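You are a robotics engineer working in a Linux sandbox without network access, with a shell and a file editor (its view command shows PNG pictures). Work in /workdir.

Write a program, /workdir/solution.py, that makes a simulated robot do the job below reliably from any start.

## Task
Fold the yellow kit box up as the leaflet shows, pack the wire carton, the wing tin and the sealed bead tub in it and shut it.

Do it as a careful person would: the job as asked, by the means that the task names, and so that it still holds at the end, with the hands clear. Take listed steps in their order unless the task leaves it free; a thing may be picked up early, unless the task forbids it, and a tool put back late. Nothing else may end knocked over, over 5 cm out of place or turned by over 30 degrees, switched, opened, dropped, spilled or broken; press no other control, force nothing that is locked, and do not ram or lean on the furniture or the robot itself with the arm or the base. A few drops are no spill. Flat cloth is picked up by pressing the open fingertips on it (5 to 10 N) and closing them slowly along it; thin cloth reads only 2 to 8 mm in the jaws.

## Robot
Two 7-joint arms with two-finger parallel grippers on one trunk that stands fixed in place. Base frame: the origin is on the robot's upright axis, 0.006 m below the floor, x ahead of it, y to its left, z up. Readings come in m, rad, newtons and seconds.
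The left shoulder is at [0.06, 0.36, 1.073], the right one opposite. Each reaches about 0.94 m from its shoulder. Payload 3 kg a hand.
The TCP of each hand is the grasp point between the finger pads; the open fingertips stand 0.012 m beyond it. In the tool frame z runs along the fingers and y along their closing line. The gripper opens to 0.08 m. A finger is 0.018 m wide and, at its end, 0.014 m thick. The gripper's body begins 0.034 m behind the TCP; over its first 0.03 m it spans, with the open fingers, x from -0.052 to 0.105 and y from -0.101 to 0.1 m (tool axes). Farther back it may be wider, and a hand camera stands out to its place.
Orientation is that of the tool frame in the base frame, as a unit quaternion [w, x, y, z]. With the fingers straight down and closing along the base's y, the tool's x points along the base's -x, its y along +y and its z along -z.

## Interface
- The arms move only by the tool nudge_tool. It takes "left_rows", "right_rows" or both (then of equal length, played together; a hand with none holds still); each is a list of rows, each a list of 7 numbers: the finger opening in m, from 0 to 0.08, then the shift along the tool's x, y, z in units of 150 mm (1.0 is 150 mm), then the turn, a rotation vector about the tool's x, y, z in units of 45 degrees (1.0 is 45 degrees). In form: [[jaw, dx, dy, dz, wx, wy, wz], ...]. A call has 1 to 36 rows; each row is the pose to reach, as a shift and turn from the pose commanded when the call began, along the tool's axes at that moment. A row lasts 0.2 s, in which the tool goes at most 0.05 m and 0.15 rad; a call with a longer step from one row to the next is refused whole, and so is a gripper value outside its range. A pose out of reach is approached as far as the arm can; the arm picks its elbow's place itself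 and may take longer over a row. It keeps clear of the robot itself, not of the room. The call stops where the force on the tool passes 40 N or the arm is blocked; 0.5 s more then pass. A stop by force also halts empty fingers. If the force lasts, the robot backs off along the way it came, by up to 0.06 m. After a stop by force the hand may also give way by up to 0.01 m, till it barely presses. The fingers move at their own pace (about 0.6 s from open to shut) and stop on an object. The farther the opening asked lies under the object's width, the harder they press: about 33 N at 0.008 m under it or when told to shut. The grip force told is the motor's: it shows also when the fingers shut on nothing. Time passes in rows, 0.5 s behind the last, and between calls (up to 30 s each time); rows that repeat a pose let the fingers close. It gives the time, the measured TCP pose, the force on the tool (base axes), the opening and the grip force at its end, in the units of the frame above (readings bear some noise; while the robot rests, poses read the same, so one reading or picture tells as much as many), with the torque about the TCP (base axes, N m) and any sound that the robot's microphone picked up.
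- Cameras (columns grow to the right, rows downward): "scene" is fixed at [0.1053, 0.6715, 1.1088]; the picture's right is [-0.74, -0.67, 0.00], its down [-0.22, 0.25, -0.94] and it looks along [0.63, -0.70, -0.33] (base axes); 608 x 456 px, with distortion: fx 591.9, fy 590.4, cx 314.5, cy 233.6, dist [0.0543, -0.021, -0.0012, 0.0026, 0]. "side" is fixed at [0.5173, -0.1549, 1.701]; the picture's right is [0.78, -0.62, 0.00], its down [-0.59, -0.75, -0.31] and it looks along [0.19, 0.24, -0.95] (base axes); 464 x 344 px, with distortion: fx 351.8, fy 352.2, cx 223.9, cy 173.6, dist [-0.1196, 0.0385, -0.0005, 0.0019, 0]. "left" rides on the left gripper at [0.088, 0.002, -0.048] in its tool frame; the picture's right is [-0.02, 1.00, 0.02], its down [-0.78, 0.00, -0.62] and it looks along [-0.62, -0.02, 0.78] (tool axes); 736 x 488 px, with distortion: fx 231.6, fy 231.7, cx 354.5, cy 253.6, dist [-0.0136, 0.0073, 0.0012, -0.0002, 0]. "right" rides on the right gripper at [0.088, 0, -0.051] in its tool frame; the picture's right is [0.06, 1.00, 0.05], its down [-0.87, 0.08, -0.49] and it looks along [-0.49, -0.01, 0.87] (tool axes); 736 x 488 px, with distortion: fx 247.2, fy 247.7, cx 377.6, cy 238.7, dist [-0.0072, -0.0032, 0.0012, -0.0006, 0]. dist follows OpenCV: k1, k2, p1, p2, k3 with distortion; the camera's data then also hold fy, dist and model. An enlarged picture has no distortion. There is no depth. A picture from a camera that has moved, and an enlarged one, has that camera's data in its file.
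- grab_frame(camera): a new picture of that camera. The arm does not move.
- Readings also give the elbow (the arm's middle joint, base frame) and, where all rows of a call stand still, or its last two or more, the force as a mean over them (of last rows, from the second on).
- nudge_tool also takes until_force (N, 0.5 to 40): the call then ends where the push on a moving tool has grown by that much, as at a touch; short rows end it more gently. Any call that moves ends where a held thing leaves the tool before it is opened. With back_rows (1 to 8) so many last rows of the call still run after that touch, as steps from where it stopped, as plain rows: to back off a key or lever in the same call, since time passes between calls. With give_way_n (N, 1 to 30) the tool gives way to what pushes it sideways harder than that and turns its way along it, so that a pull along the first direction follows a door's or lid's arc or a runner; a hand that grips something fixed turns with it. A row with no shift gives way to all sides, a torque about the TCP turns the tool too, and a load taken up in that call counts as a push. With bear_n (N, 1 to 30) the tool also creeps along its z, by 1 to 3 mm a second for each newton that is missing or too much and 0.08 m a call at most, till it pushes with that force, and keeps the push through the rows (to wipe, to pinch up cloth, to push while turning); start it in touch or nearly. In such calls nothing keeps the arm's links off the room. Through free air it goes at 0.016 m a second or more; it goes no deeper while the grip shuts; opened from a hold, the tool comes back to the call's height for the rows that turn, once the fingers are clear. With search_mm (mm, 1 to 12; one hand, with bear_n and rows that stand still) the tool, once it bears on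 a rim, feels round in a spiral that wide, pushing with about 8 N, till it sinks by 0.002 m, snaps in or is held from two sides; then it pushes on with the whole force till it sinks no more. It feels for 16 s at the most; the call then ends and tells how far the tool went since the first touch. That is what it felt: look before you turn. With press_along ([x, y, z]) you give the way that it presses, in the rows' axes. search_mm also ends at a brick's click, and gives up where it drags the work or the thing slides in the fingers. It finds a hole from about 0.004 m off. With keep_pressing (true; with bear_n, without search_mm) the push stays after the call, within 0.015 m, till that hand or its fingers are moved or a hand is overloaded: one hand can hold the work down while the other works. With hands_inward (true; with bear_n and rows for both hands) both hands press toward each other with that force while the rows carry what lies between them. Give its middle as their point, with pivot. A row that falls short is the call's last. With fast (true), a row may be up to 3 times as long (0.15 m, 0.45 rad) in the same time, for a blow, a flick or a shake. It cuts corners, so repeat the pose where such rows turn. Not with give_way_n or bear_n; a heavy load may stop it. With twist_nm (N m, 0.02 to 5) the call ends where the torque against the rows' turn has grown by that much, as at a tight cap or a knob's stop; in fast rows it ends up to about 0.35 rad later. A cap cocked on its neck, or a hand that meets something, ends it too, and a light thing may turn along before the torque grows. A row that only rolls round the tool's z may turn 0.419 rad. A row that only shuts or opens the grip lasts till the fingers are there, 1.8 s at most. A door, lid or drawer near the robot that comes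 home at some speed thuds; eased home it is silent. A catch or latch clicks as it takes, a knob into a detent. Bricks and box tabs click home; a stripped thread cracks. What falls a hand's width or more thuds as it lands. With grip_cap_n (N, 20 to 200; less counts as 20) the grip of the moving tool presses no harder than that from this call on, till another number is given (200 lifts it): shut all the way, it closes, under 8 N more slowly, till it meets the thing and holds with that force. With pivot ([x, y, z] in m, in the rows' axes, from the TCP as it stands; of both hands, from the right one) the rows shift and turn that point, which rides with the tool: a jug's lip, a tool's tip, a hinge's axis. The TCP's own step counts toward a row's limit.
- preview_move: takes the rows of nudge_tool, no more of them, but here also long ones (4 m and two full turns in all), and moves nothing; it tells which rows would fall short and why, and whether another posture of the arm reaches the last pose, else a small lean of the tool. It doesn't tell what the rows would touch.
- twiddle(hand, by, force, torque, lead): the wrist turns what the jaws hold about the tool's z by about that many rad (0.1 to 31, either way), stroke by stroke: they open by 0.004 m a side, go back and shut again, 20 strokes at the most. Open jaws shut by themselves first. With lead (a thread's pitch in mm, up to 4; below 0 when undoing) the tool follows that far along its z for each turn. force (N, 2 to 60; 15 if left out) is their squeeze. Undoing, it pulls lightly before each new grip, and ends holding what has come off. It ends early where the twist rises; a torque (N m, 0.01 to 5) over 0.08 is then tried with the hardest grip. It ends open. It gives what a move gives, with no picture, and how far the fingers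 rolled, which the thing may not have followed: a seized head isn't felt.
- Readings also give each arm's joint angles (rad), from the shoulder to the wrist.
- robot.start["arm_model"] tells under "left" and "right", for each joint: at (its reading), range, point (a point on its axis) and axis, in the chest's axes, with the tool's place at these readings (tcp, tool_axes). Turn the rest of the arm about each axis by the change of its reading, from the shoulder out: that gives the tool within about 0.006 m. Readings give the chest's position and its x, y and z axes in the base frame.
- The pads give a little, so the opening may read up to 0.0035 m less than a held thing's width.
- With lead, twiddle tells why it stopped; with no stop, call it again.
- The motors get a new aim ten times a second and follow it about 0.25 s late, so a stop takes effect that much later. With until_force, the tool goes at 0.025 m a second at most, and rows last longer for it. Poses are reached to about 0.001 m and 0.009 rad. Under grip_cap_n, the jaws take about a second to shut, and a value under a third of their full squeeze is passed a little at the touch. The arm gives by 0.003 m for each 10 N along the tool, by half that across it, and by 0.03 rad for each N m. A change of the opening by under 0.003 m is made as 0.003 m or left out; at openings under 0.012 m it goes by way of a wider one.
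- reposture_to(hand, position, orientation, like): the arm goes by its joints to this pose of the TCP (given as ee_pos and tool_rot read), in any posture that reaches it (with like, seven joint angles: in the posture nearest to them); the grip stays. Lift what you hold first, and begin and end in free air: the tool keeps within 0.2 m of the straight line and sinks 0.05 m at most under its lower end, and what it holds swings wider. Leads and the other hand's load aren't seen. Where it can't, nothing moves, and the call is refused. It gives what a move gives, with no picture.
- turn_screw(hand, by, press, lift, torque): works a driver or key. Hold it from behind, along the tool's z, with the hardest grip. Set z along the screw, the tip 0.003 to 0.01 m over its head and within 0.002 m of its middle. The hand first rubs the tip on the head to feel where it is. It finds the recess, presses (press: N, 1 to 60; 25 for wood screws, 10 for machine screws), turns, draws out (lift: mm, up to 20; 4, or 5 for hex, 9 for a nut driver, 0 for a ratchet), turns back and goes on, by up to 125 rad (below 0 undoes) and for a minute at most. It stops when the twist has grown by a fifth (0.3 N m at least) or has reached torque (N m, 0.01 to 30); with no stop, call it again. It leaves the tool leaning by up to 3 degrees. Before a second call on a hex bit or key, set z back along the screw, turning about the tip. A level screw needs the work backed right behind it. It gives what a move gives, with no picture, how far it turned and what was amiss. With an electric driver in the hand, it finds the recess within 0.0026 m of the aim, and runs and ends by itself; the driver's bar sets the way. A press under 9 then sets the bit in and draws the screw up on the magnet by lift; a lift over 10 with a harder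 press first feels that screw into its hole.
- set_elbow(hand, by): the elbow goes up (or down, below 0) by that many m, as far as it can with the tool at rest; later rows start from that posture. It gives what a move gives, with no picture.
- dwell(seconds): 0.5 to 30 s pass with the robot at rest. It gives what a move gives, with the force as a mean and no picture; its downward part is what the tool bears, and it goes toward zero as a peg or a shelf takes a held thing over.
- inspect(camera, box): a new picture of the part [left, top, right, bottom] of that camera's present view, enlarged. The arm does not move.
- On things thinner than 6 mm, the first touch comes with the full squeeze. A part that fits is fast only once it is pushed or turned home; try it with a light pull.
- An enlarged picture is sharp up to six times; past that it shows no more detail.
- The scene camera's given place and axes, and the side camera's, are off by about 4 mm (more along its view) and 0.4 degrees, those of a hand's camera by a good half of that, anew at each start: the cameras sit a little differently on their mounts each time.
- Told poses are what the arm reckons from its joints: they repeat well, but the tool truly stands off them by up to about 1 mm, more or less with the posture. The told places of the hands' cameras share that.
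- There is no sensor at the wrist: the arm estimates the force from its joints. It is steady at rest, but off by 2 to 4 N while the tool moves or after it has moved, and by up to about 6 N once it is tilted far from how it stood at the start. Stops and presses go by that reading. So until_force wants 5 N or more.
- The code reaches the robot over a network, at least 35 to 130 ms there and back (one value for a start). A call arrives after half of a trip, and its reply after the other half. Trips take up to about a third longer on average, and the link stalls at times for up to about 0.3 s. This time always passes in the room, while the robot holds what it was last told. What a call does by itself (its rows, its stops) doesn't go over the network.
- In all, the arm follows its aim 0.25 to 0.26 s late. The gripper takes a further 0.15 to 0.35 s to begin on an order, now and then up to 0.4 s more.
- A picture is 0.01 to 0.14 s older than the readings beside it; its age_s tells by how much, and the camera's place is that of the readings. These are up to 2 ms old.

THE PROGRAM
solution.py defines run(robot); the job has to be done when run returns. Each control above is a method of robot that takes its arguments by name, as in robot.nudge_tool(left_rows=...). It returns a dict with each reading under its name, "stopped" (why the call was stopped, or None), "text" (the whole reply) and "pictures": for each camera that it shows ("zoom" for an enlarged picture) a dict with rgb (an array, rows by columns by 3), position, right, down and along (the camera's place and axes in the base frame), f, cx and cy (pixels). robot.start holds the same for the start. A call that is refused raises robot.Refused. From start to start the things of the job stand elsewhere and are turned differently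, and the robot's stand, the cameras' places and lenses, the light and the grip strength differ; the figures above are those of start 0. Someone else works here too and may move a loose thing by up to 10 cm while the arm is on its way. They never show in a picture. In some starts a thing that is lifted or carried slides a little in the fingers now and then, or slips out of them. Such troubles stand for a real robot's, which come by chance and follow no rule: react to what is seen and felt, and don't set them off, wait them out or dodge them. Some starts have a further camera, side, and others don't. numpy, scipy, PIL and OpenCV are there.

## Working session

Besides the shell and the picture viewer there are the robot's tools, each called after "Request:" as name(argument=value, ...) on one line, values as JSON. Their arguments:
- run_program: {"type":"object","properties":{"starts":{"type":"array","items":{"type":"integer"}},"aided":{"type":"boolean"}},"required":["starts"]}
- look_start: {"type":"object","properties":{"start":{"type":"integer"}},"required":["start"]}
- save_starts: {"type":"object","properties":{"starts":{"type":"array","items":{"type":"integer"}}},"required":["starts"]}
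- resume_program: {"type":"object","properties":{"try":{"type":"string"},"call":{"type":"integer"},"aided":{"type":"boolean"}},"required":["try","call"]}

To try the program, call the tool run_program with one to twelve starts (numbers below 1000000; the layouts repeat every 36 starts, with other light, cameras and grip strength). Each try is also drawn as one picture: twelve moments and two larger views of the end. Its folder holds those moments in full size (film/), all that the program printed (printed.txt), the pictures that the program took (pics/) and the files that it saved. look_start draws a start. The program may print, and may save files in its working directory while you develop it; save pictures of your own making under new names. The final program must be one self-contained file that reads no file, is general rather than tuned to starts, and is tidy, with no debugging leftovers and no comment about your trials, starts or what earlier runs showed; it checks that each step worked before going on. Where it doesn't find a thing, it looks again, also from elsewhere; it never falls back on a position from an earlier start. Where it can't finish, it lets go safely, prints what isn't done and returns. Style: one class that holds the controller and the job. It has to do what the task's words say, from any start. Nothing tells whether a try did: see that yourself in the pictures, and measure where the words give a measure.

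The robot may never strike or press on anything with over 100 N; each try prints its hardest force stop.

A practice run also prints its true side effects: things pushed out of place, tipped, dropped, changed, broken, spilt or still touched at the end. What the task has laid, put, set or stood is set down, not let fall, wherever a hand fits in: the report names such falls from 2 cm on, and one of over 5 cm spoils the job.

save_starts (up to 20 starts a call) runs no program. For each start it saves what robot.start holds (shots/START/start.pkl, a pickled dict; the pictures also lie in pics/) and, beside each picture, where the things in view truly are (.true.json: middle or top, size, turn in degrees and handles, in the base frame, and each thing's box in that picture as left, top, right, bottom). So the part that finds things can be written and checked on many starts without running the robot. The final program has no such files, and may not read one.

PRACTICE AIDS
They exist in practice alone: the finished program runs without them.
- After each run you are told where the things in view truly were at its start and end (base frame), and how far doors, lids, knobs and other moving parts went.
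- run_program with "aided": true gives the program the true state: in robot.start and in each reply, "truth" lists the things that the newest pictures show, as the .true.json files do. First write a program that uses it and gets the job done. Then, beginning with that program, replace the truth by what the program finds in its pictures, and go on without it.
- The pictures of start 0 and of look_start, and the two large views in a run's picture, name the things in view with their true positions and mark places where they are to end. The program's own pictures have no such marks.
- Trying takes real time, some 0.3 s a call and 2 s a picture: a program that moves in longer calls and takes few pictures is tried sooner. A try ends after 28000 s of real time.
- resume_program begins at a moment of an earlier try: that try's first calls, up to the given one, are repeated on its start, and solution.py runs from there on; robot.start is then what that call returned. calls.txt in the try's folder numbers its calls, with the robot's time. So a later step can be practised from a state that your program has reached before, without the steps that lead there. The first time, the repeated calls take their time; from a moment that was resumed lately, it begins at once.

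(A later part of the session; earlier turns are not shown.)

Request:
run_program(starts=[16,0,6,8,15], aided=true)

```text
start 16: the program ran to its end; ended at 492 s after 226 calls; force stops 0; side effects: none; picture: runs/055_start16/film.png
truly, at the start (base frame, m): yellow kit box middle [0.682, 0.075, 0.747], turned -1.0 degrees; wire carton middle [0.741, -0.137, 0.754], turned 63.0 degrees; yellow kit box inside top [0.682, 0.077, 0.749], turned -1.0 degrees; wing tin middle [0.661, -0.159, 0.754], turned 122.0 degrees; sealed bead tub middle [0.562, -0.139, 0.756], turned 136.0 degrees; round punch middle [0.571, -0.302, 0.774], turned -73.0 degrees; round punch middle [0.612, -0.29, 0.774], turned -73.0 degrees; round punch middle [0.654, -0.277, 0.774], turned -73.0 degrees; yellow kit box left back ear middle [0.585, 0.171, 0.747], turned to 0.0 degrees (shut 90.0, open 0.0); yellow kit box left lid wing middle [0.597, 0.263, 0.747], turned to 0.0 degrees (shut 90.0, open 0.0); round punch middle [0.695, -0.265, 0.774], turned -73.0 degrees; guide plate middle [0.609, -0.454, 0.753], turned -91.0 degrees; punch stand middle [0.674, -0.271, 0.753], turned -73.0 degrees; round punch middle [0.736, -0.253, 0.774], turned -73.0 degrees; cutter die middle [0.721, -0.437, 0.771], turned -97.0 degrees; yellow kit box left side middle [0.582, 0.077, 0.747], turned to -0.0 degrees (shut 90.0, open 0.0)
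truly, at the end (base frame, m): yellow kit box middle [0.514, 0.015, 0.748], turned -96.0 degrees; wire carton middle [0.741, -0.137, 0.754], turned 63.0 degrees; yellow kit box inside top [0.515, 0.015, 0.75], turned -96.0 degrees; wing tin middle [0.661, -0.159, 0.754], turned 122.0 degrees; sealed bead tub middle [0.562, -0.139, 0.756], turned 136.0 degrees; round punch middle [0.571, -0.302, 0.774], turned -73.0 degrees; round punch middle [0.612, -0.29, 0.774], turned -73.0 degrees; round punch middle [0.654, -0.277, 0.774], turned -73.0 degrees; yellow kit box left side middle [0.52, 0.098, 0.77], turned to 70.6 degrees (shut 90.0, open 0.0); yellow kit box left front ear middle [0.424, 0.108, 0.761], turned to 0.6 degrees (shut 90.0, open 0.0); guide plate middle [0.609, -0.454, 0.753], turned -91.0 degrees; round punch middle [0.695, -0.265, 0.774], turned -73.0 degrees; punch stand middle [0.674, -0.271, 0.753], turned -73.0 degrees; yellow kit box left back ear middle [0.583, 0.068, 0.784], turned to 94.1 degrees (shut 90.0, open 0.0); round punch middle [0.736, -0.253, 0.774], turned -73.0 degrees; yellow kit box right back ear middle [0.596, -0.078, 0.776], turned to 0.2 degrees (shut 90.0, open 0.0)
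truly, parts that move: yellow kit box left back ear turns from 90 (shut) to 0 (open) degrees: 0 at the start, 0 to 157.3 on the way, 94.1 at the end; yellow kit box left lid wing turns from 90 (shut) to 0 (open) degrees: 0 at the start, 0 to 0.1 on the way, 0.1 at the end; yellow kit box left side turns from 90 (shut) to 0 (open) degrees: -0 at the start, -0 to 119.7 on the way, 70.6 at the end; yellow kit box lid turns from 90 (shut) to 0 (open) degrees: 0 at the start, -0.6 to 0.2 on the way, -0.4 at the end; yellow kit box back wall turns from 90 (shut) to 0 (open) degrees: -0 at the start, -1.9 to 0.3 on the way, -0.7 at the end; yellow kit box right side turns from 90 (shut) to 0 (open) degrees: -0 at the start, -0 to 119.6 on the way, 70.2 at the end; yellow kit box right back ear turns from 90 (shut) to 0 (open) degrees: 0 at the start, 0 to 0.3 on the way, 0.2 at the end; yellow kit box front wall turns from 90 (shut) to 0 (open) degrees: -0 at the start, -0.3 to 0.1 on the way, -0.3 at the end
Not done: fold the left ears in, and all after it (it did not hold).

start 0: the program ran to its end; ended at 505 s after 229 calls; force stops 0; side effects: none; picture: runs/055_start0/film.png
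truly, at the start (base frame, m): yellow kit box middle [0.711, 0.131, 0.747], turned 30.0 degrees; wire carton middle [0.629, -0.064, 0.755], turned 3.0 degrees; yellow kit box inside top [0.71, 0.133, 0.749], turned 30.0 degrees; wing tin middle [0.847, -0.086, 0.755], turned -113.0 degrees; sealed bead tub middle [0.745, -0.107, 0.755], turned -141.0 degrees; yellow kit box left back ear middle [0.578, 0.162, 0.747], turned to 0.0 degrees (shut 90.0, open 0.0); yellow kit box left lid wing middle [0.54, 0.247, 0.747], turned to 0.0 degrees (shut 90.0, open 0.0); yellow kit box back wall middle [0.663, 0.213, 0.747], turned to -0.0 degrees (shut 90.0, open 0.0); round punch middle [0.627, -0.226, 0.774], turned -80.0 degrees; yellow kit box lid middle [0.619, 0.29, 0.747], turned to -0.0 degrees (shut 90.0, open 0.0); yellow kit box left side middle [0.625, 0.081, 0.747], turned to 0.0 degrees (shut 90.0, open 0.0); round punch middle [0.67, -0.218, 0.774], turned -80.0 degrees; yellow kit box lid flap middle [0.576, 0.362, 0.747], turned to 0.0 degrees (shut 90.0, open 0.0); yellow kit box right back ear middle [0.749, 0.262, 0.747], turned to 0.0 degrees (shut 90.0, open 0.0); yellow kit box right lid wing middle [0.694, 0.337, 0.747], turned to 0.0 degrees (shut 90.0, open 0.0); guide plate middle [0.603, -0.416, 0.753], turned -96.0 degrees
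truly, at the end (base frame, m): yellow kit box middle [0.557, 0.104, 0.747], turned -100.0 degrees; wire carton middle [0.629, -0.064, 0.755], turned 3.0 degrees; yellow kit box inside top [0.559, 0.103, 0.749], turned -100.0 degrees; wing tin middle [0.847, -0.086, 0.755], turned -113.0 degrees; sealed bead tub middle [0.745, -0.107, 0.755], turned -141.0 degrees; yellow kit box left front ear middle [0.475, 0.202, 0.769], turned to 1.0 degrees (shut 90.0, open 0.0); yellow kit box left side middle [0.571, 0.186, 0.769], turned to 71.0 degrees (shut 90.0, open 0.0); round punch middle [0.627, -0.226, 0.774], turned -80.0 degrees; round punch middle [0.67, -0.218, 0.774], turned -80.0 degrees; guide plate middle [0.603, -0.416, 0.753], turned -96.0 degrees; yellow kit box left back ear middle [0.633, 0.151, 0.777], turned to 93.1 degrees (shut 90.0, open 0.0); round punch middle [0.713, -0.211, 0.774], turned -80.0 degrees; yellow kit box front wall middle [0.464, 0.119, 0.747], turned to -0.2 degrees (shut 90.0, open 0.0); yellow kit box wall top middle [0.438, 0.124, 0.747], turned to -0.0 degrees (shut 90.0, open 0.0); yellow kit box inner wall middle [0.413, 0.128, 0.747], turned to -0.0 degrees (shut 90.0, open 0.0); cutter die middle [0.699, -0.384, 0.769], turned -101.0 degrees
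truly, parts that move: yellow kit box left back ear turns from 90 (shut) to 0 (open) degrees: 0 at the start, 0 to 156.1 on the way, 93.1 at the end; yellow kit box left lid wing turns from 90 (shut) to 0 (open) degrees: 0 at the start, 0 to 0.5 on the way, 0.4 at the end; yellow kit box back wall turns from 90 (shut) to 0 (open) degrees: -0 at the start, -1.8 to 0.2 on the way, -0.1 at the end; yellow kit box lid turns from 90 (shut) to 0 (open) degrees: -0 at the start, -0.4 to 0.2 on the way, 0 at the end; yellow kit box left side turns from 90 (shut) to 0 (open) degrees: 0 at the start, 0 to 120.1 on the way, 71 at the end; yellow kit box lid flap turns from 90 (shut) to 0 (open) degrees: 0 at the start, 0 to 0 on the way, 0 at the end; yellow kit box right back ear turns from 90 (shut) to 0 (open) degrees: 0 at the start, 0 to 0.3 on the way, 0.3 at the end; yellow kit box right lid wing turns from 90 (shut) to 0 (open) degrees: 0 at the start, 0 to 0.2 on the way, 0.1 at the end
Not done: fold the left ears in, and all after it (it did not hold).

start 6: the program ran to its end; ended at 511 s after 239 calls; force stops 0; side effects: none; picture: runs/055_start6/film.png
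truly, at the start (base frame, m): yellow kit box middle [0.679, 0.296, 0.751], turned -2.0 degrees; wire carton middle [0.65, 0.067, 0.759], turned 67.0 degrees; yellow kit box inside top [0.679, 0.298, 0.753], turned -2.0 degrees; wing tin middle [0.794, 0.005, 0.758], turned -20.0 degrees; sealed bead tub middle [0.735, 0.095, 0.76], turned 111.0 degrees; yellow kit box left back ear middle [0.583, 0.393, 0.751], turned to 0.0 degrees (shut 90.0, open 0.0); yellow kit box left lid wing middle [0.596, 0.485, 0.751], turned to 0.0 degrees (shut 90.0, open 0.0); round punch middle [0.613, -0.098, 0.78], turned -92.0 degrees; round punch middle [0.66, -0.1, 0.78], turned -92.0 degrees; yellow kit box left side middle [0.58, 0.3, 0.751], turned to -0.0 degrees (shut 90.0, open 0.0); yellow kit box back wall middle [0.682, 0.39, 0.751], turned to -0.0 degrees (shut 90.0, open 0.0); yellow kit box lid middle [0.685, 0.479, 0.751], turned to 0.0 degrees (shut 90.0, open 0.0); round punch middle [0.706, -0.102, 0.78], turned -92.0 degrees; yellow kit box lid flap middle [0.688, 0.564, 0.751], turned to 0.0 degrees (shut 90.0, open 0.0); round punch middle [0.753, -0.104, 0.78], turned -92.0 degrees; guide plate middle [0.613, -0.291, 0.757], turned -72.0 degrees
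truly, at the end (base frame, m): yellow kit box middle [0.503, 0.221, 0.753], turned -92.0 degrees; wire carton middle [0.65, 0.067, 0.759], turned 67.0 degrees; yellow kit box inside top [0.504, 0.221, 0.754], turned -92.0 degrees; wing tin middle [0.794, 0.005, 0.758], turned -20.0 degrees; sealed bead tub middle [0.736, 0.095, 0.76], turned 111.0 degrees; yellow kit box left side middle [0.504, 0.305, 0.775], turned to 71.4 degrees (shut 90.0, open 0.0); yellow kit box left back ear middle [0.568, 0.278, 0.79], turned to 94.3 degrees (shut 90.0, open 0.0); yellow kit box left front ear middle [0.408, 0.308, 0.765], turned to -0.3 degrees (shut 90.0, open 0.0); round punch middle [0.613, -0.098, 0.78], turned -92.0 degrees; guide plate middle [0.613, -0.291, 0.757], turned -72.0 degrees; yellow kit box left lid wing middle [0.691, 0.303, 0.772], turned to 0.4 degrees (shut 90.0, open 0.0); yellow kit box back wall middle [0.597, 0.218, 0.762], turned to -0.6 degrees (shut 90.0, open 0.0); round punch middle [0.66, -0.1, 0.78], turned -92.0 degrees; yellow kit box front wall middle [0.409, 0.225, 0.743], turned to -0.4 degrees (shut 90.0, open 0.0); yellow kit box wall top middle [0.384, 0.226, 0.74], turned to -0.0 degrees (shut 90.0, open 0.0); round punch middle [0.706, -0.102, 0.78], turned -92.0 degrees
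truly, parts that move: yellow kit box left back ear turns from 90 (shut) to 0 (open) degrees: 0 at the start, 0 to 157.9 on the way, 94.3 at the end; yellow kit box left lid wing turns from 90 (shut) to 0 (open) degrees: 0 at the start, 0 to 0.4 on the way, 0.4 at the end; yellow kit box left side turns from 90 (shut) to 0 (open) degrees: -0 at the start, -0 to 120.8 on the way, 71.4 at the end; yellow kit box back wall turns from 90 (shut) to 0 (open) degrees: -0 at the start, -1.8 to 0.4 on the way, -0.6 at the end; yellow kit box lid turns from 90 (shut) to 0 (open) degrees: 0 at the start, -0.4 to 0.1 on the way, -0.3 at the end; yellow kit box lid flap turns from 90 (shut) to 0 (open) degrees: 0 at the start, 0 to 0 on the way, 0 at the end; yellow kit box right back ear turns from 90 (shut) to 0 (open) degrees: 0 at the start, 0 to 0.9 on the way, 0.8 at the end; yellow kit box right side turns from 90 (shut) to 0 (open) degrees: -0 at the start, -0 to 119.4 on the way, 70.2 at the end
Not done: fold the left ears in, and all after it (stopped in row 14 (left hand): the arm was blocked (arm near the other arm); the commanded pose is now the measured one).

start 8: the program ran to its end; ended at 561 s after 266 calls; force stops 1, the hardest at 83 N; side effects: none; picture: runs/055_start8/film.png
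truly, at the start (base frame, m): yellow kit box middle [0.691, 0.188, 0.747], turned 166.0 degrees; wire carton middle [0.778, -0.137, 0.755], turned 2.0 degrees; yellow kit box inside top [0.691, 0.187, 0.748], turned 166.0 degrees; wing tin middle [0.65, -0.162, 0.754], turned 170.0 degrees; sealed bead tub middle [0.904, -0.153, 0.755], turned -55.0 degrees; round punch middle [0.652, -0.276, 0.777], turned -88.0 degrees; yellow kit box right side middle [0.595, 0.213, 0.747], turned to -0.0 degrees (shut 90.0, open 0.0); yellow kit box right back ear middle [0.572, 0.122, 0.747], turned to 0.0 degrees (shut 90.0, open 0.0); round punch middle [0.701, -0.274, 0.777], turned -88.0 degrees; yellow kit box lid flap middle [0.626, -0.071, 0.747], turned to 0.0 degrees (shut 90.0, open 0.0); yellow kit box right front ear middle [0.619, 0.307, 0.747], turned to -0.0 degrees (shut 90.0, open 0.0); yellow kit box right lid wing middle [0.559, 0.03, 0.747], turned to 0.0 degrees (shut 90.0, open 0.0); yellow kit box back wall middle [0.668, 0.097, 0.747], turned to -0.0 degrees (shut 90.0, open 0.0); round punch middle [0.749, -0.272, 0.777], turned -88.0 degrees; yellow kit box front wall middle [0.714, 0.28, 0.747], turned to -0.0 degrees (shut 90.0, open 0.0); yellow kit box lid middle [0.646, 0.011, 0.747], turned to -0.0 degrees (shut 90.0, open 0.0)
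truly, at the end (base frame, m): yellow kit box middle [0.571, 0.02, 0.747], turned -93.0 degrees; wire carton middle [0.778, -0.138, 0.755], turned 3.0 degrees; yellow kit box inside top [0.572, 0.02, 0.748], turned -93.0 degrees; wing tin middle [0.65, -0.162, 0.754], turned 170.0 degrees; sealed bead tub middle [0.904, -0.153, 0.755], turned -55.0 degrees; round punch middle [0.652, -0.276, 0.777], turned -88.0 degrees; yellow kit box left front ear middle [0.478, 0.109, 0.768], turned to 0.8 degrees (shut 90.0, open 0.0); yellow kit box left side middle [0.575, 0.104, 0.768], turned to 70.5 degrees (shut 90.0, open 0.0); round punch middle [0.701, -0.274, 0.777], turned -88.0 degrees; guide plate middle [0.649, -0.449, 0.752], turned -97.0 degrees; yellow kit box left back ear middle [0.64, 0.077, 0.777], turned to 94.4 degrees (shut 90.0, open 0.0); round punch middle [0.749, -0.272, 0.777], turned -88.0 degrees; yellow kit box right front ear middle [0.469, -0.059, 0.768], turned to 0.0 degrees (shut 90.0, open 0.0); yellow kit box right side middle [0.566, -0.064, 0.768], turned to 69.4 degrees (shut 90.0, open 0.0); yellow kit box front wall middle [0.476, 0.025, 0.747], turned to -0.3 degrees (shut 90.0, open 0.0); yellow kit box wall top middle [0.451, 0.026, 0.746], turned to 0.1 degrees (shut 90.0, open 0.0)
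truly, parts that move: yellow kit box right side turns from 90 (shut) to 0 (open) degrees: -0 at the start, -0 to 120 on the way, 69.4 at the end; yellow kit box right back ear turns from 90 (shut) to 0 (open) degrees: 0 at the start, 0 to 0.1 on the way, 0 at the end; yellow kit box lid flap turns from 90 (shut) to 0 (open) degrees: 0 at the start, 0 to 0.3 on the way, 0.3 at the end; yellow kit box right front ear turns from 90 (shut) to 0 (open) degrees: -0 at the start, -0 to -0 on the way, 0 at the end; yellow kit box right lid wing turns from 90 (shut) to 0 (open) degrees: 0 at the start, 0 to 0.6 on the way, 0.6 at the end; yellow kit box back wall turns from 90 (shut) to 0 (open) degrees: -0 at the start, -2 to 0.4 on the way, -0.2 at the end; yellow kit box front wall turns from 90 (shut) to 0 (open) degrees: -0 at the start, -0.3 to 0.2 on the way, -0.3 at the end; yellow kit box lid turns from 90 (shut) to 0 (open) degrees: -0 at the start, -0.6 to 0.2 on the way, 0.2 at the end
Not done: fold the left ears in, and all after it (it did not hold).

start 15: the program ran to its end; ended at 448 s after 209 calls; force stops 0; side effects: none; picture: runs/055_start15/film.png
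truly, at the start (base frame, m): yellow kit box middle [0.709, 0.189, 0.735], turned 10.0 degrees; wire carton middle [0.742, -0.027, 0.743], turned -109.0 degrees; yellow kit box inside top [0.709, 0.191, 0.737], turned 10.0 degrees; wing tin middle [0.835, -0.024, 0.743], turned 77.0 degrees; sealed bead tub middle [0.622, -0.038, 0.744], turned -22.0 degrees; round punch middle [0.626, -0.12, 0.765], turned -86.0 degrees; round punch middle [0.675, -0.116, 0.765], turned -86.0 degrees; yellow kit box left lid wing middle [0.589, 0.357, 0.735], turned to 0.0 degrees (shut 90.0, open 0.0); round punch middle [0.723, -0.113, 0.765], turned -86.0 degrees; yellow kit box left back ear middle [0.596, 0.264, 0.735], turned to 0.0 degrees (shut 90.0, open 0.0); round punch middle [0.771, -0.109, 0.765], turned -86.0 degrees; punch stand middle [0.747, -0.111, 0.742], turned -86.0 degrees; guide plate middle [0.652, -0.339, 0.741], turned -89.0 degrees; yellow kit box left side middle [0.612, 0.172, 0.735], turned to -0.0 degrees (shut 90.0, open 0.0); cutter die middle [0.751, -0.286, 0.758], turned -80.0 degrees; yellow kit box lid middle [0.677, 0.37, 0.735], turned to 0.0 degrees (shut 90.0, open 0.0)
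truly, at the end (base frame, m): yellow kit box middle [0.548, 0.101, 0.735], turned -96.0 degrees; wire carton middle [0.744, -0.053, 0.743], turned -96.0 degrees; yellow kit box inside top [0.55, 0.101, 0.737], turned -96.0 degrees; wing tin middle [0.835, -0.024, 0.743], turned 77.0 degrees; sealed bead tub middle [0.622, -0.038, 0.744], turned -22.0 degrees; guide plate middle [0.652, -0.339, 0.741], turned -89.0 degrees; yellow kit box left front ear middle [0.461, 0.195, 0.757], turned to 0.7 degrees (shut 90.0, open 0.0); round punch middle [0.626, -0.12, 0.765], turned -86.0 degrees; yellow kit box left side middle [0.557, 0.185, 0.757], turned to 70.9 degrees (shut 90.0, open 0.0); round punch middle [0.675, -0.116, 0.765], turned -86.0 degrees; yellow kit box left back ear middle [0.621, 0.154, 0.765], turned to 94.7 degrees (shut 90.0, open 0.0); cutter die middle [0.751, -0.286, 0.758], turned -80.0 degrees; round punch middle [0.723, -0.113, 0.765], turned -86.0 degrees; yellow kit box front wall middle [0.455, 0.111, 0.735], turned to -0.4 degrees (shut 90.0, open 0.0); yellow kit box wall top middle [0.429, 0.114, 0.735], turned to -0.0 degrees (shut 90.0, open 0.0); yellow kit box inner wall middle [0.404, 0.117, 0.735], turned to -0.0 degrees (shut 90.0, open 0.0)
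truly, parts that move: yellow kit box left lid wing turns from 90 (shut) to 0 (open) degrees: 0 at the start, 0 to 0.5 on the way, 0.5 at the end; yellow kit box left back ear turns from 90 (shut) to 0 (open) degrees: 0 at the start, 0 to 158.5 on the way, 94.7 at the end; yellow kit box left side turns from 90 (shut) to 0 (open) degrees: -0 at the start, -0 to 119.7 on the way, 70.9 at the end; yellow kit box lid turns from 90 (shut) to 0 (open) degrees: 0 at the start, -0.6 to 0.2 on the way, -0 at the end; yellow kit box back wall turns from 90 (shut) to 0 (open) degrees: -0 at the start, -1.7 to 0.9 on the way, -0 at the end; yellow kit box lid flap turns from 90 (shut) to 0 (open) degrees: 0 at the start, 0 to 0 on the way, 0 at the end; yellow kit box right side turns from 90 (shut) to 0 (open) degrees: -0 at the start, -0 to 119.2 on the way, 69.4 at the end; yellow kit box right back ear turns from 90 (shut) to 0 (open) degrees: 0 at the start, 0 to 0.4 on the way, 0.4 at the end
Not done: fold the left ears in, and all after it (the left hand has no proper grip: its jaws are 27.6 mm apart).
```

```bash
cd /workdir && wc -l dev/*.py && ls runs | tail -20
```

```text
    15 dev/a.py
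    12 dev/col.py
   114 dev/core.py
    23 dev/e1.py
    27 dev/e2.py
    29 dev/e3.py
    28 dev/e4.py
    19 dev/e5.py
    23 dev/e6.py
    16 dev/e7.py
    19 dev/e8.py
    12 dev/ed.py
    21 dev/j1.py
    20 dev/j2.py
    13 dev/j3.py
    10 dev/j4.py
   144 dev/job.py
   127 dev/job_v1.py
    31 dev/kin.py
    27 dev/lay.py
    66 dev/lib0.py
     2 dev/m.py
    82 dev/mock.py
    11 dev/mont.py
    85 dev/probe.py
    19 dev/rec.py
    17 dev/rect.py
   917 dev/sol.py
   875 dev/sol0.py
    17 dev/t1.py
    13 dev/t2.py
     9 dev/t3.py
    15 dev/t4.py
    26 dev/t5.py
    18 dev/util.py
     7 dev/v1.py
  2909 total
044_start16
045_start16
046_start16
047_start16
048_start16
049_start16
050_start16
051_start16
052_start16
053_start0
053_start16
054_start0
054_start1
054_start16
054_start8
055_start0
055_start15
055_start16
055_start6
055_start8
```

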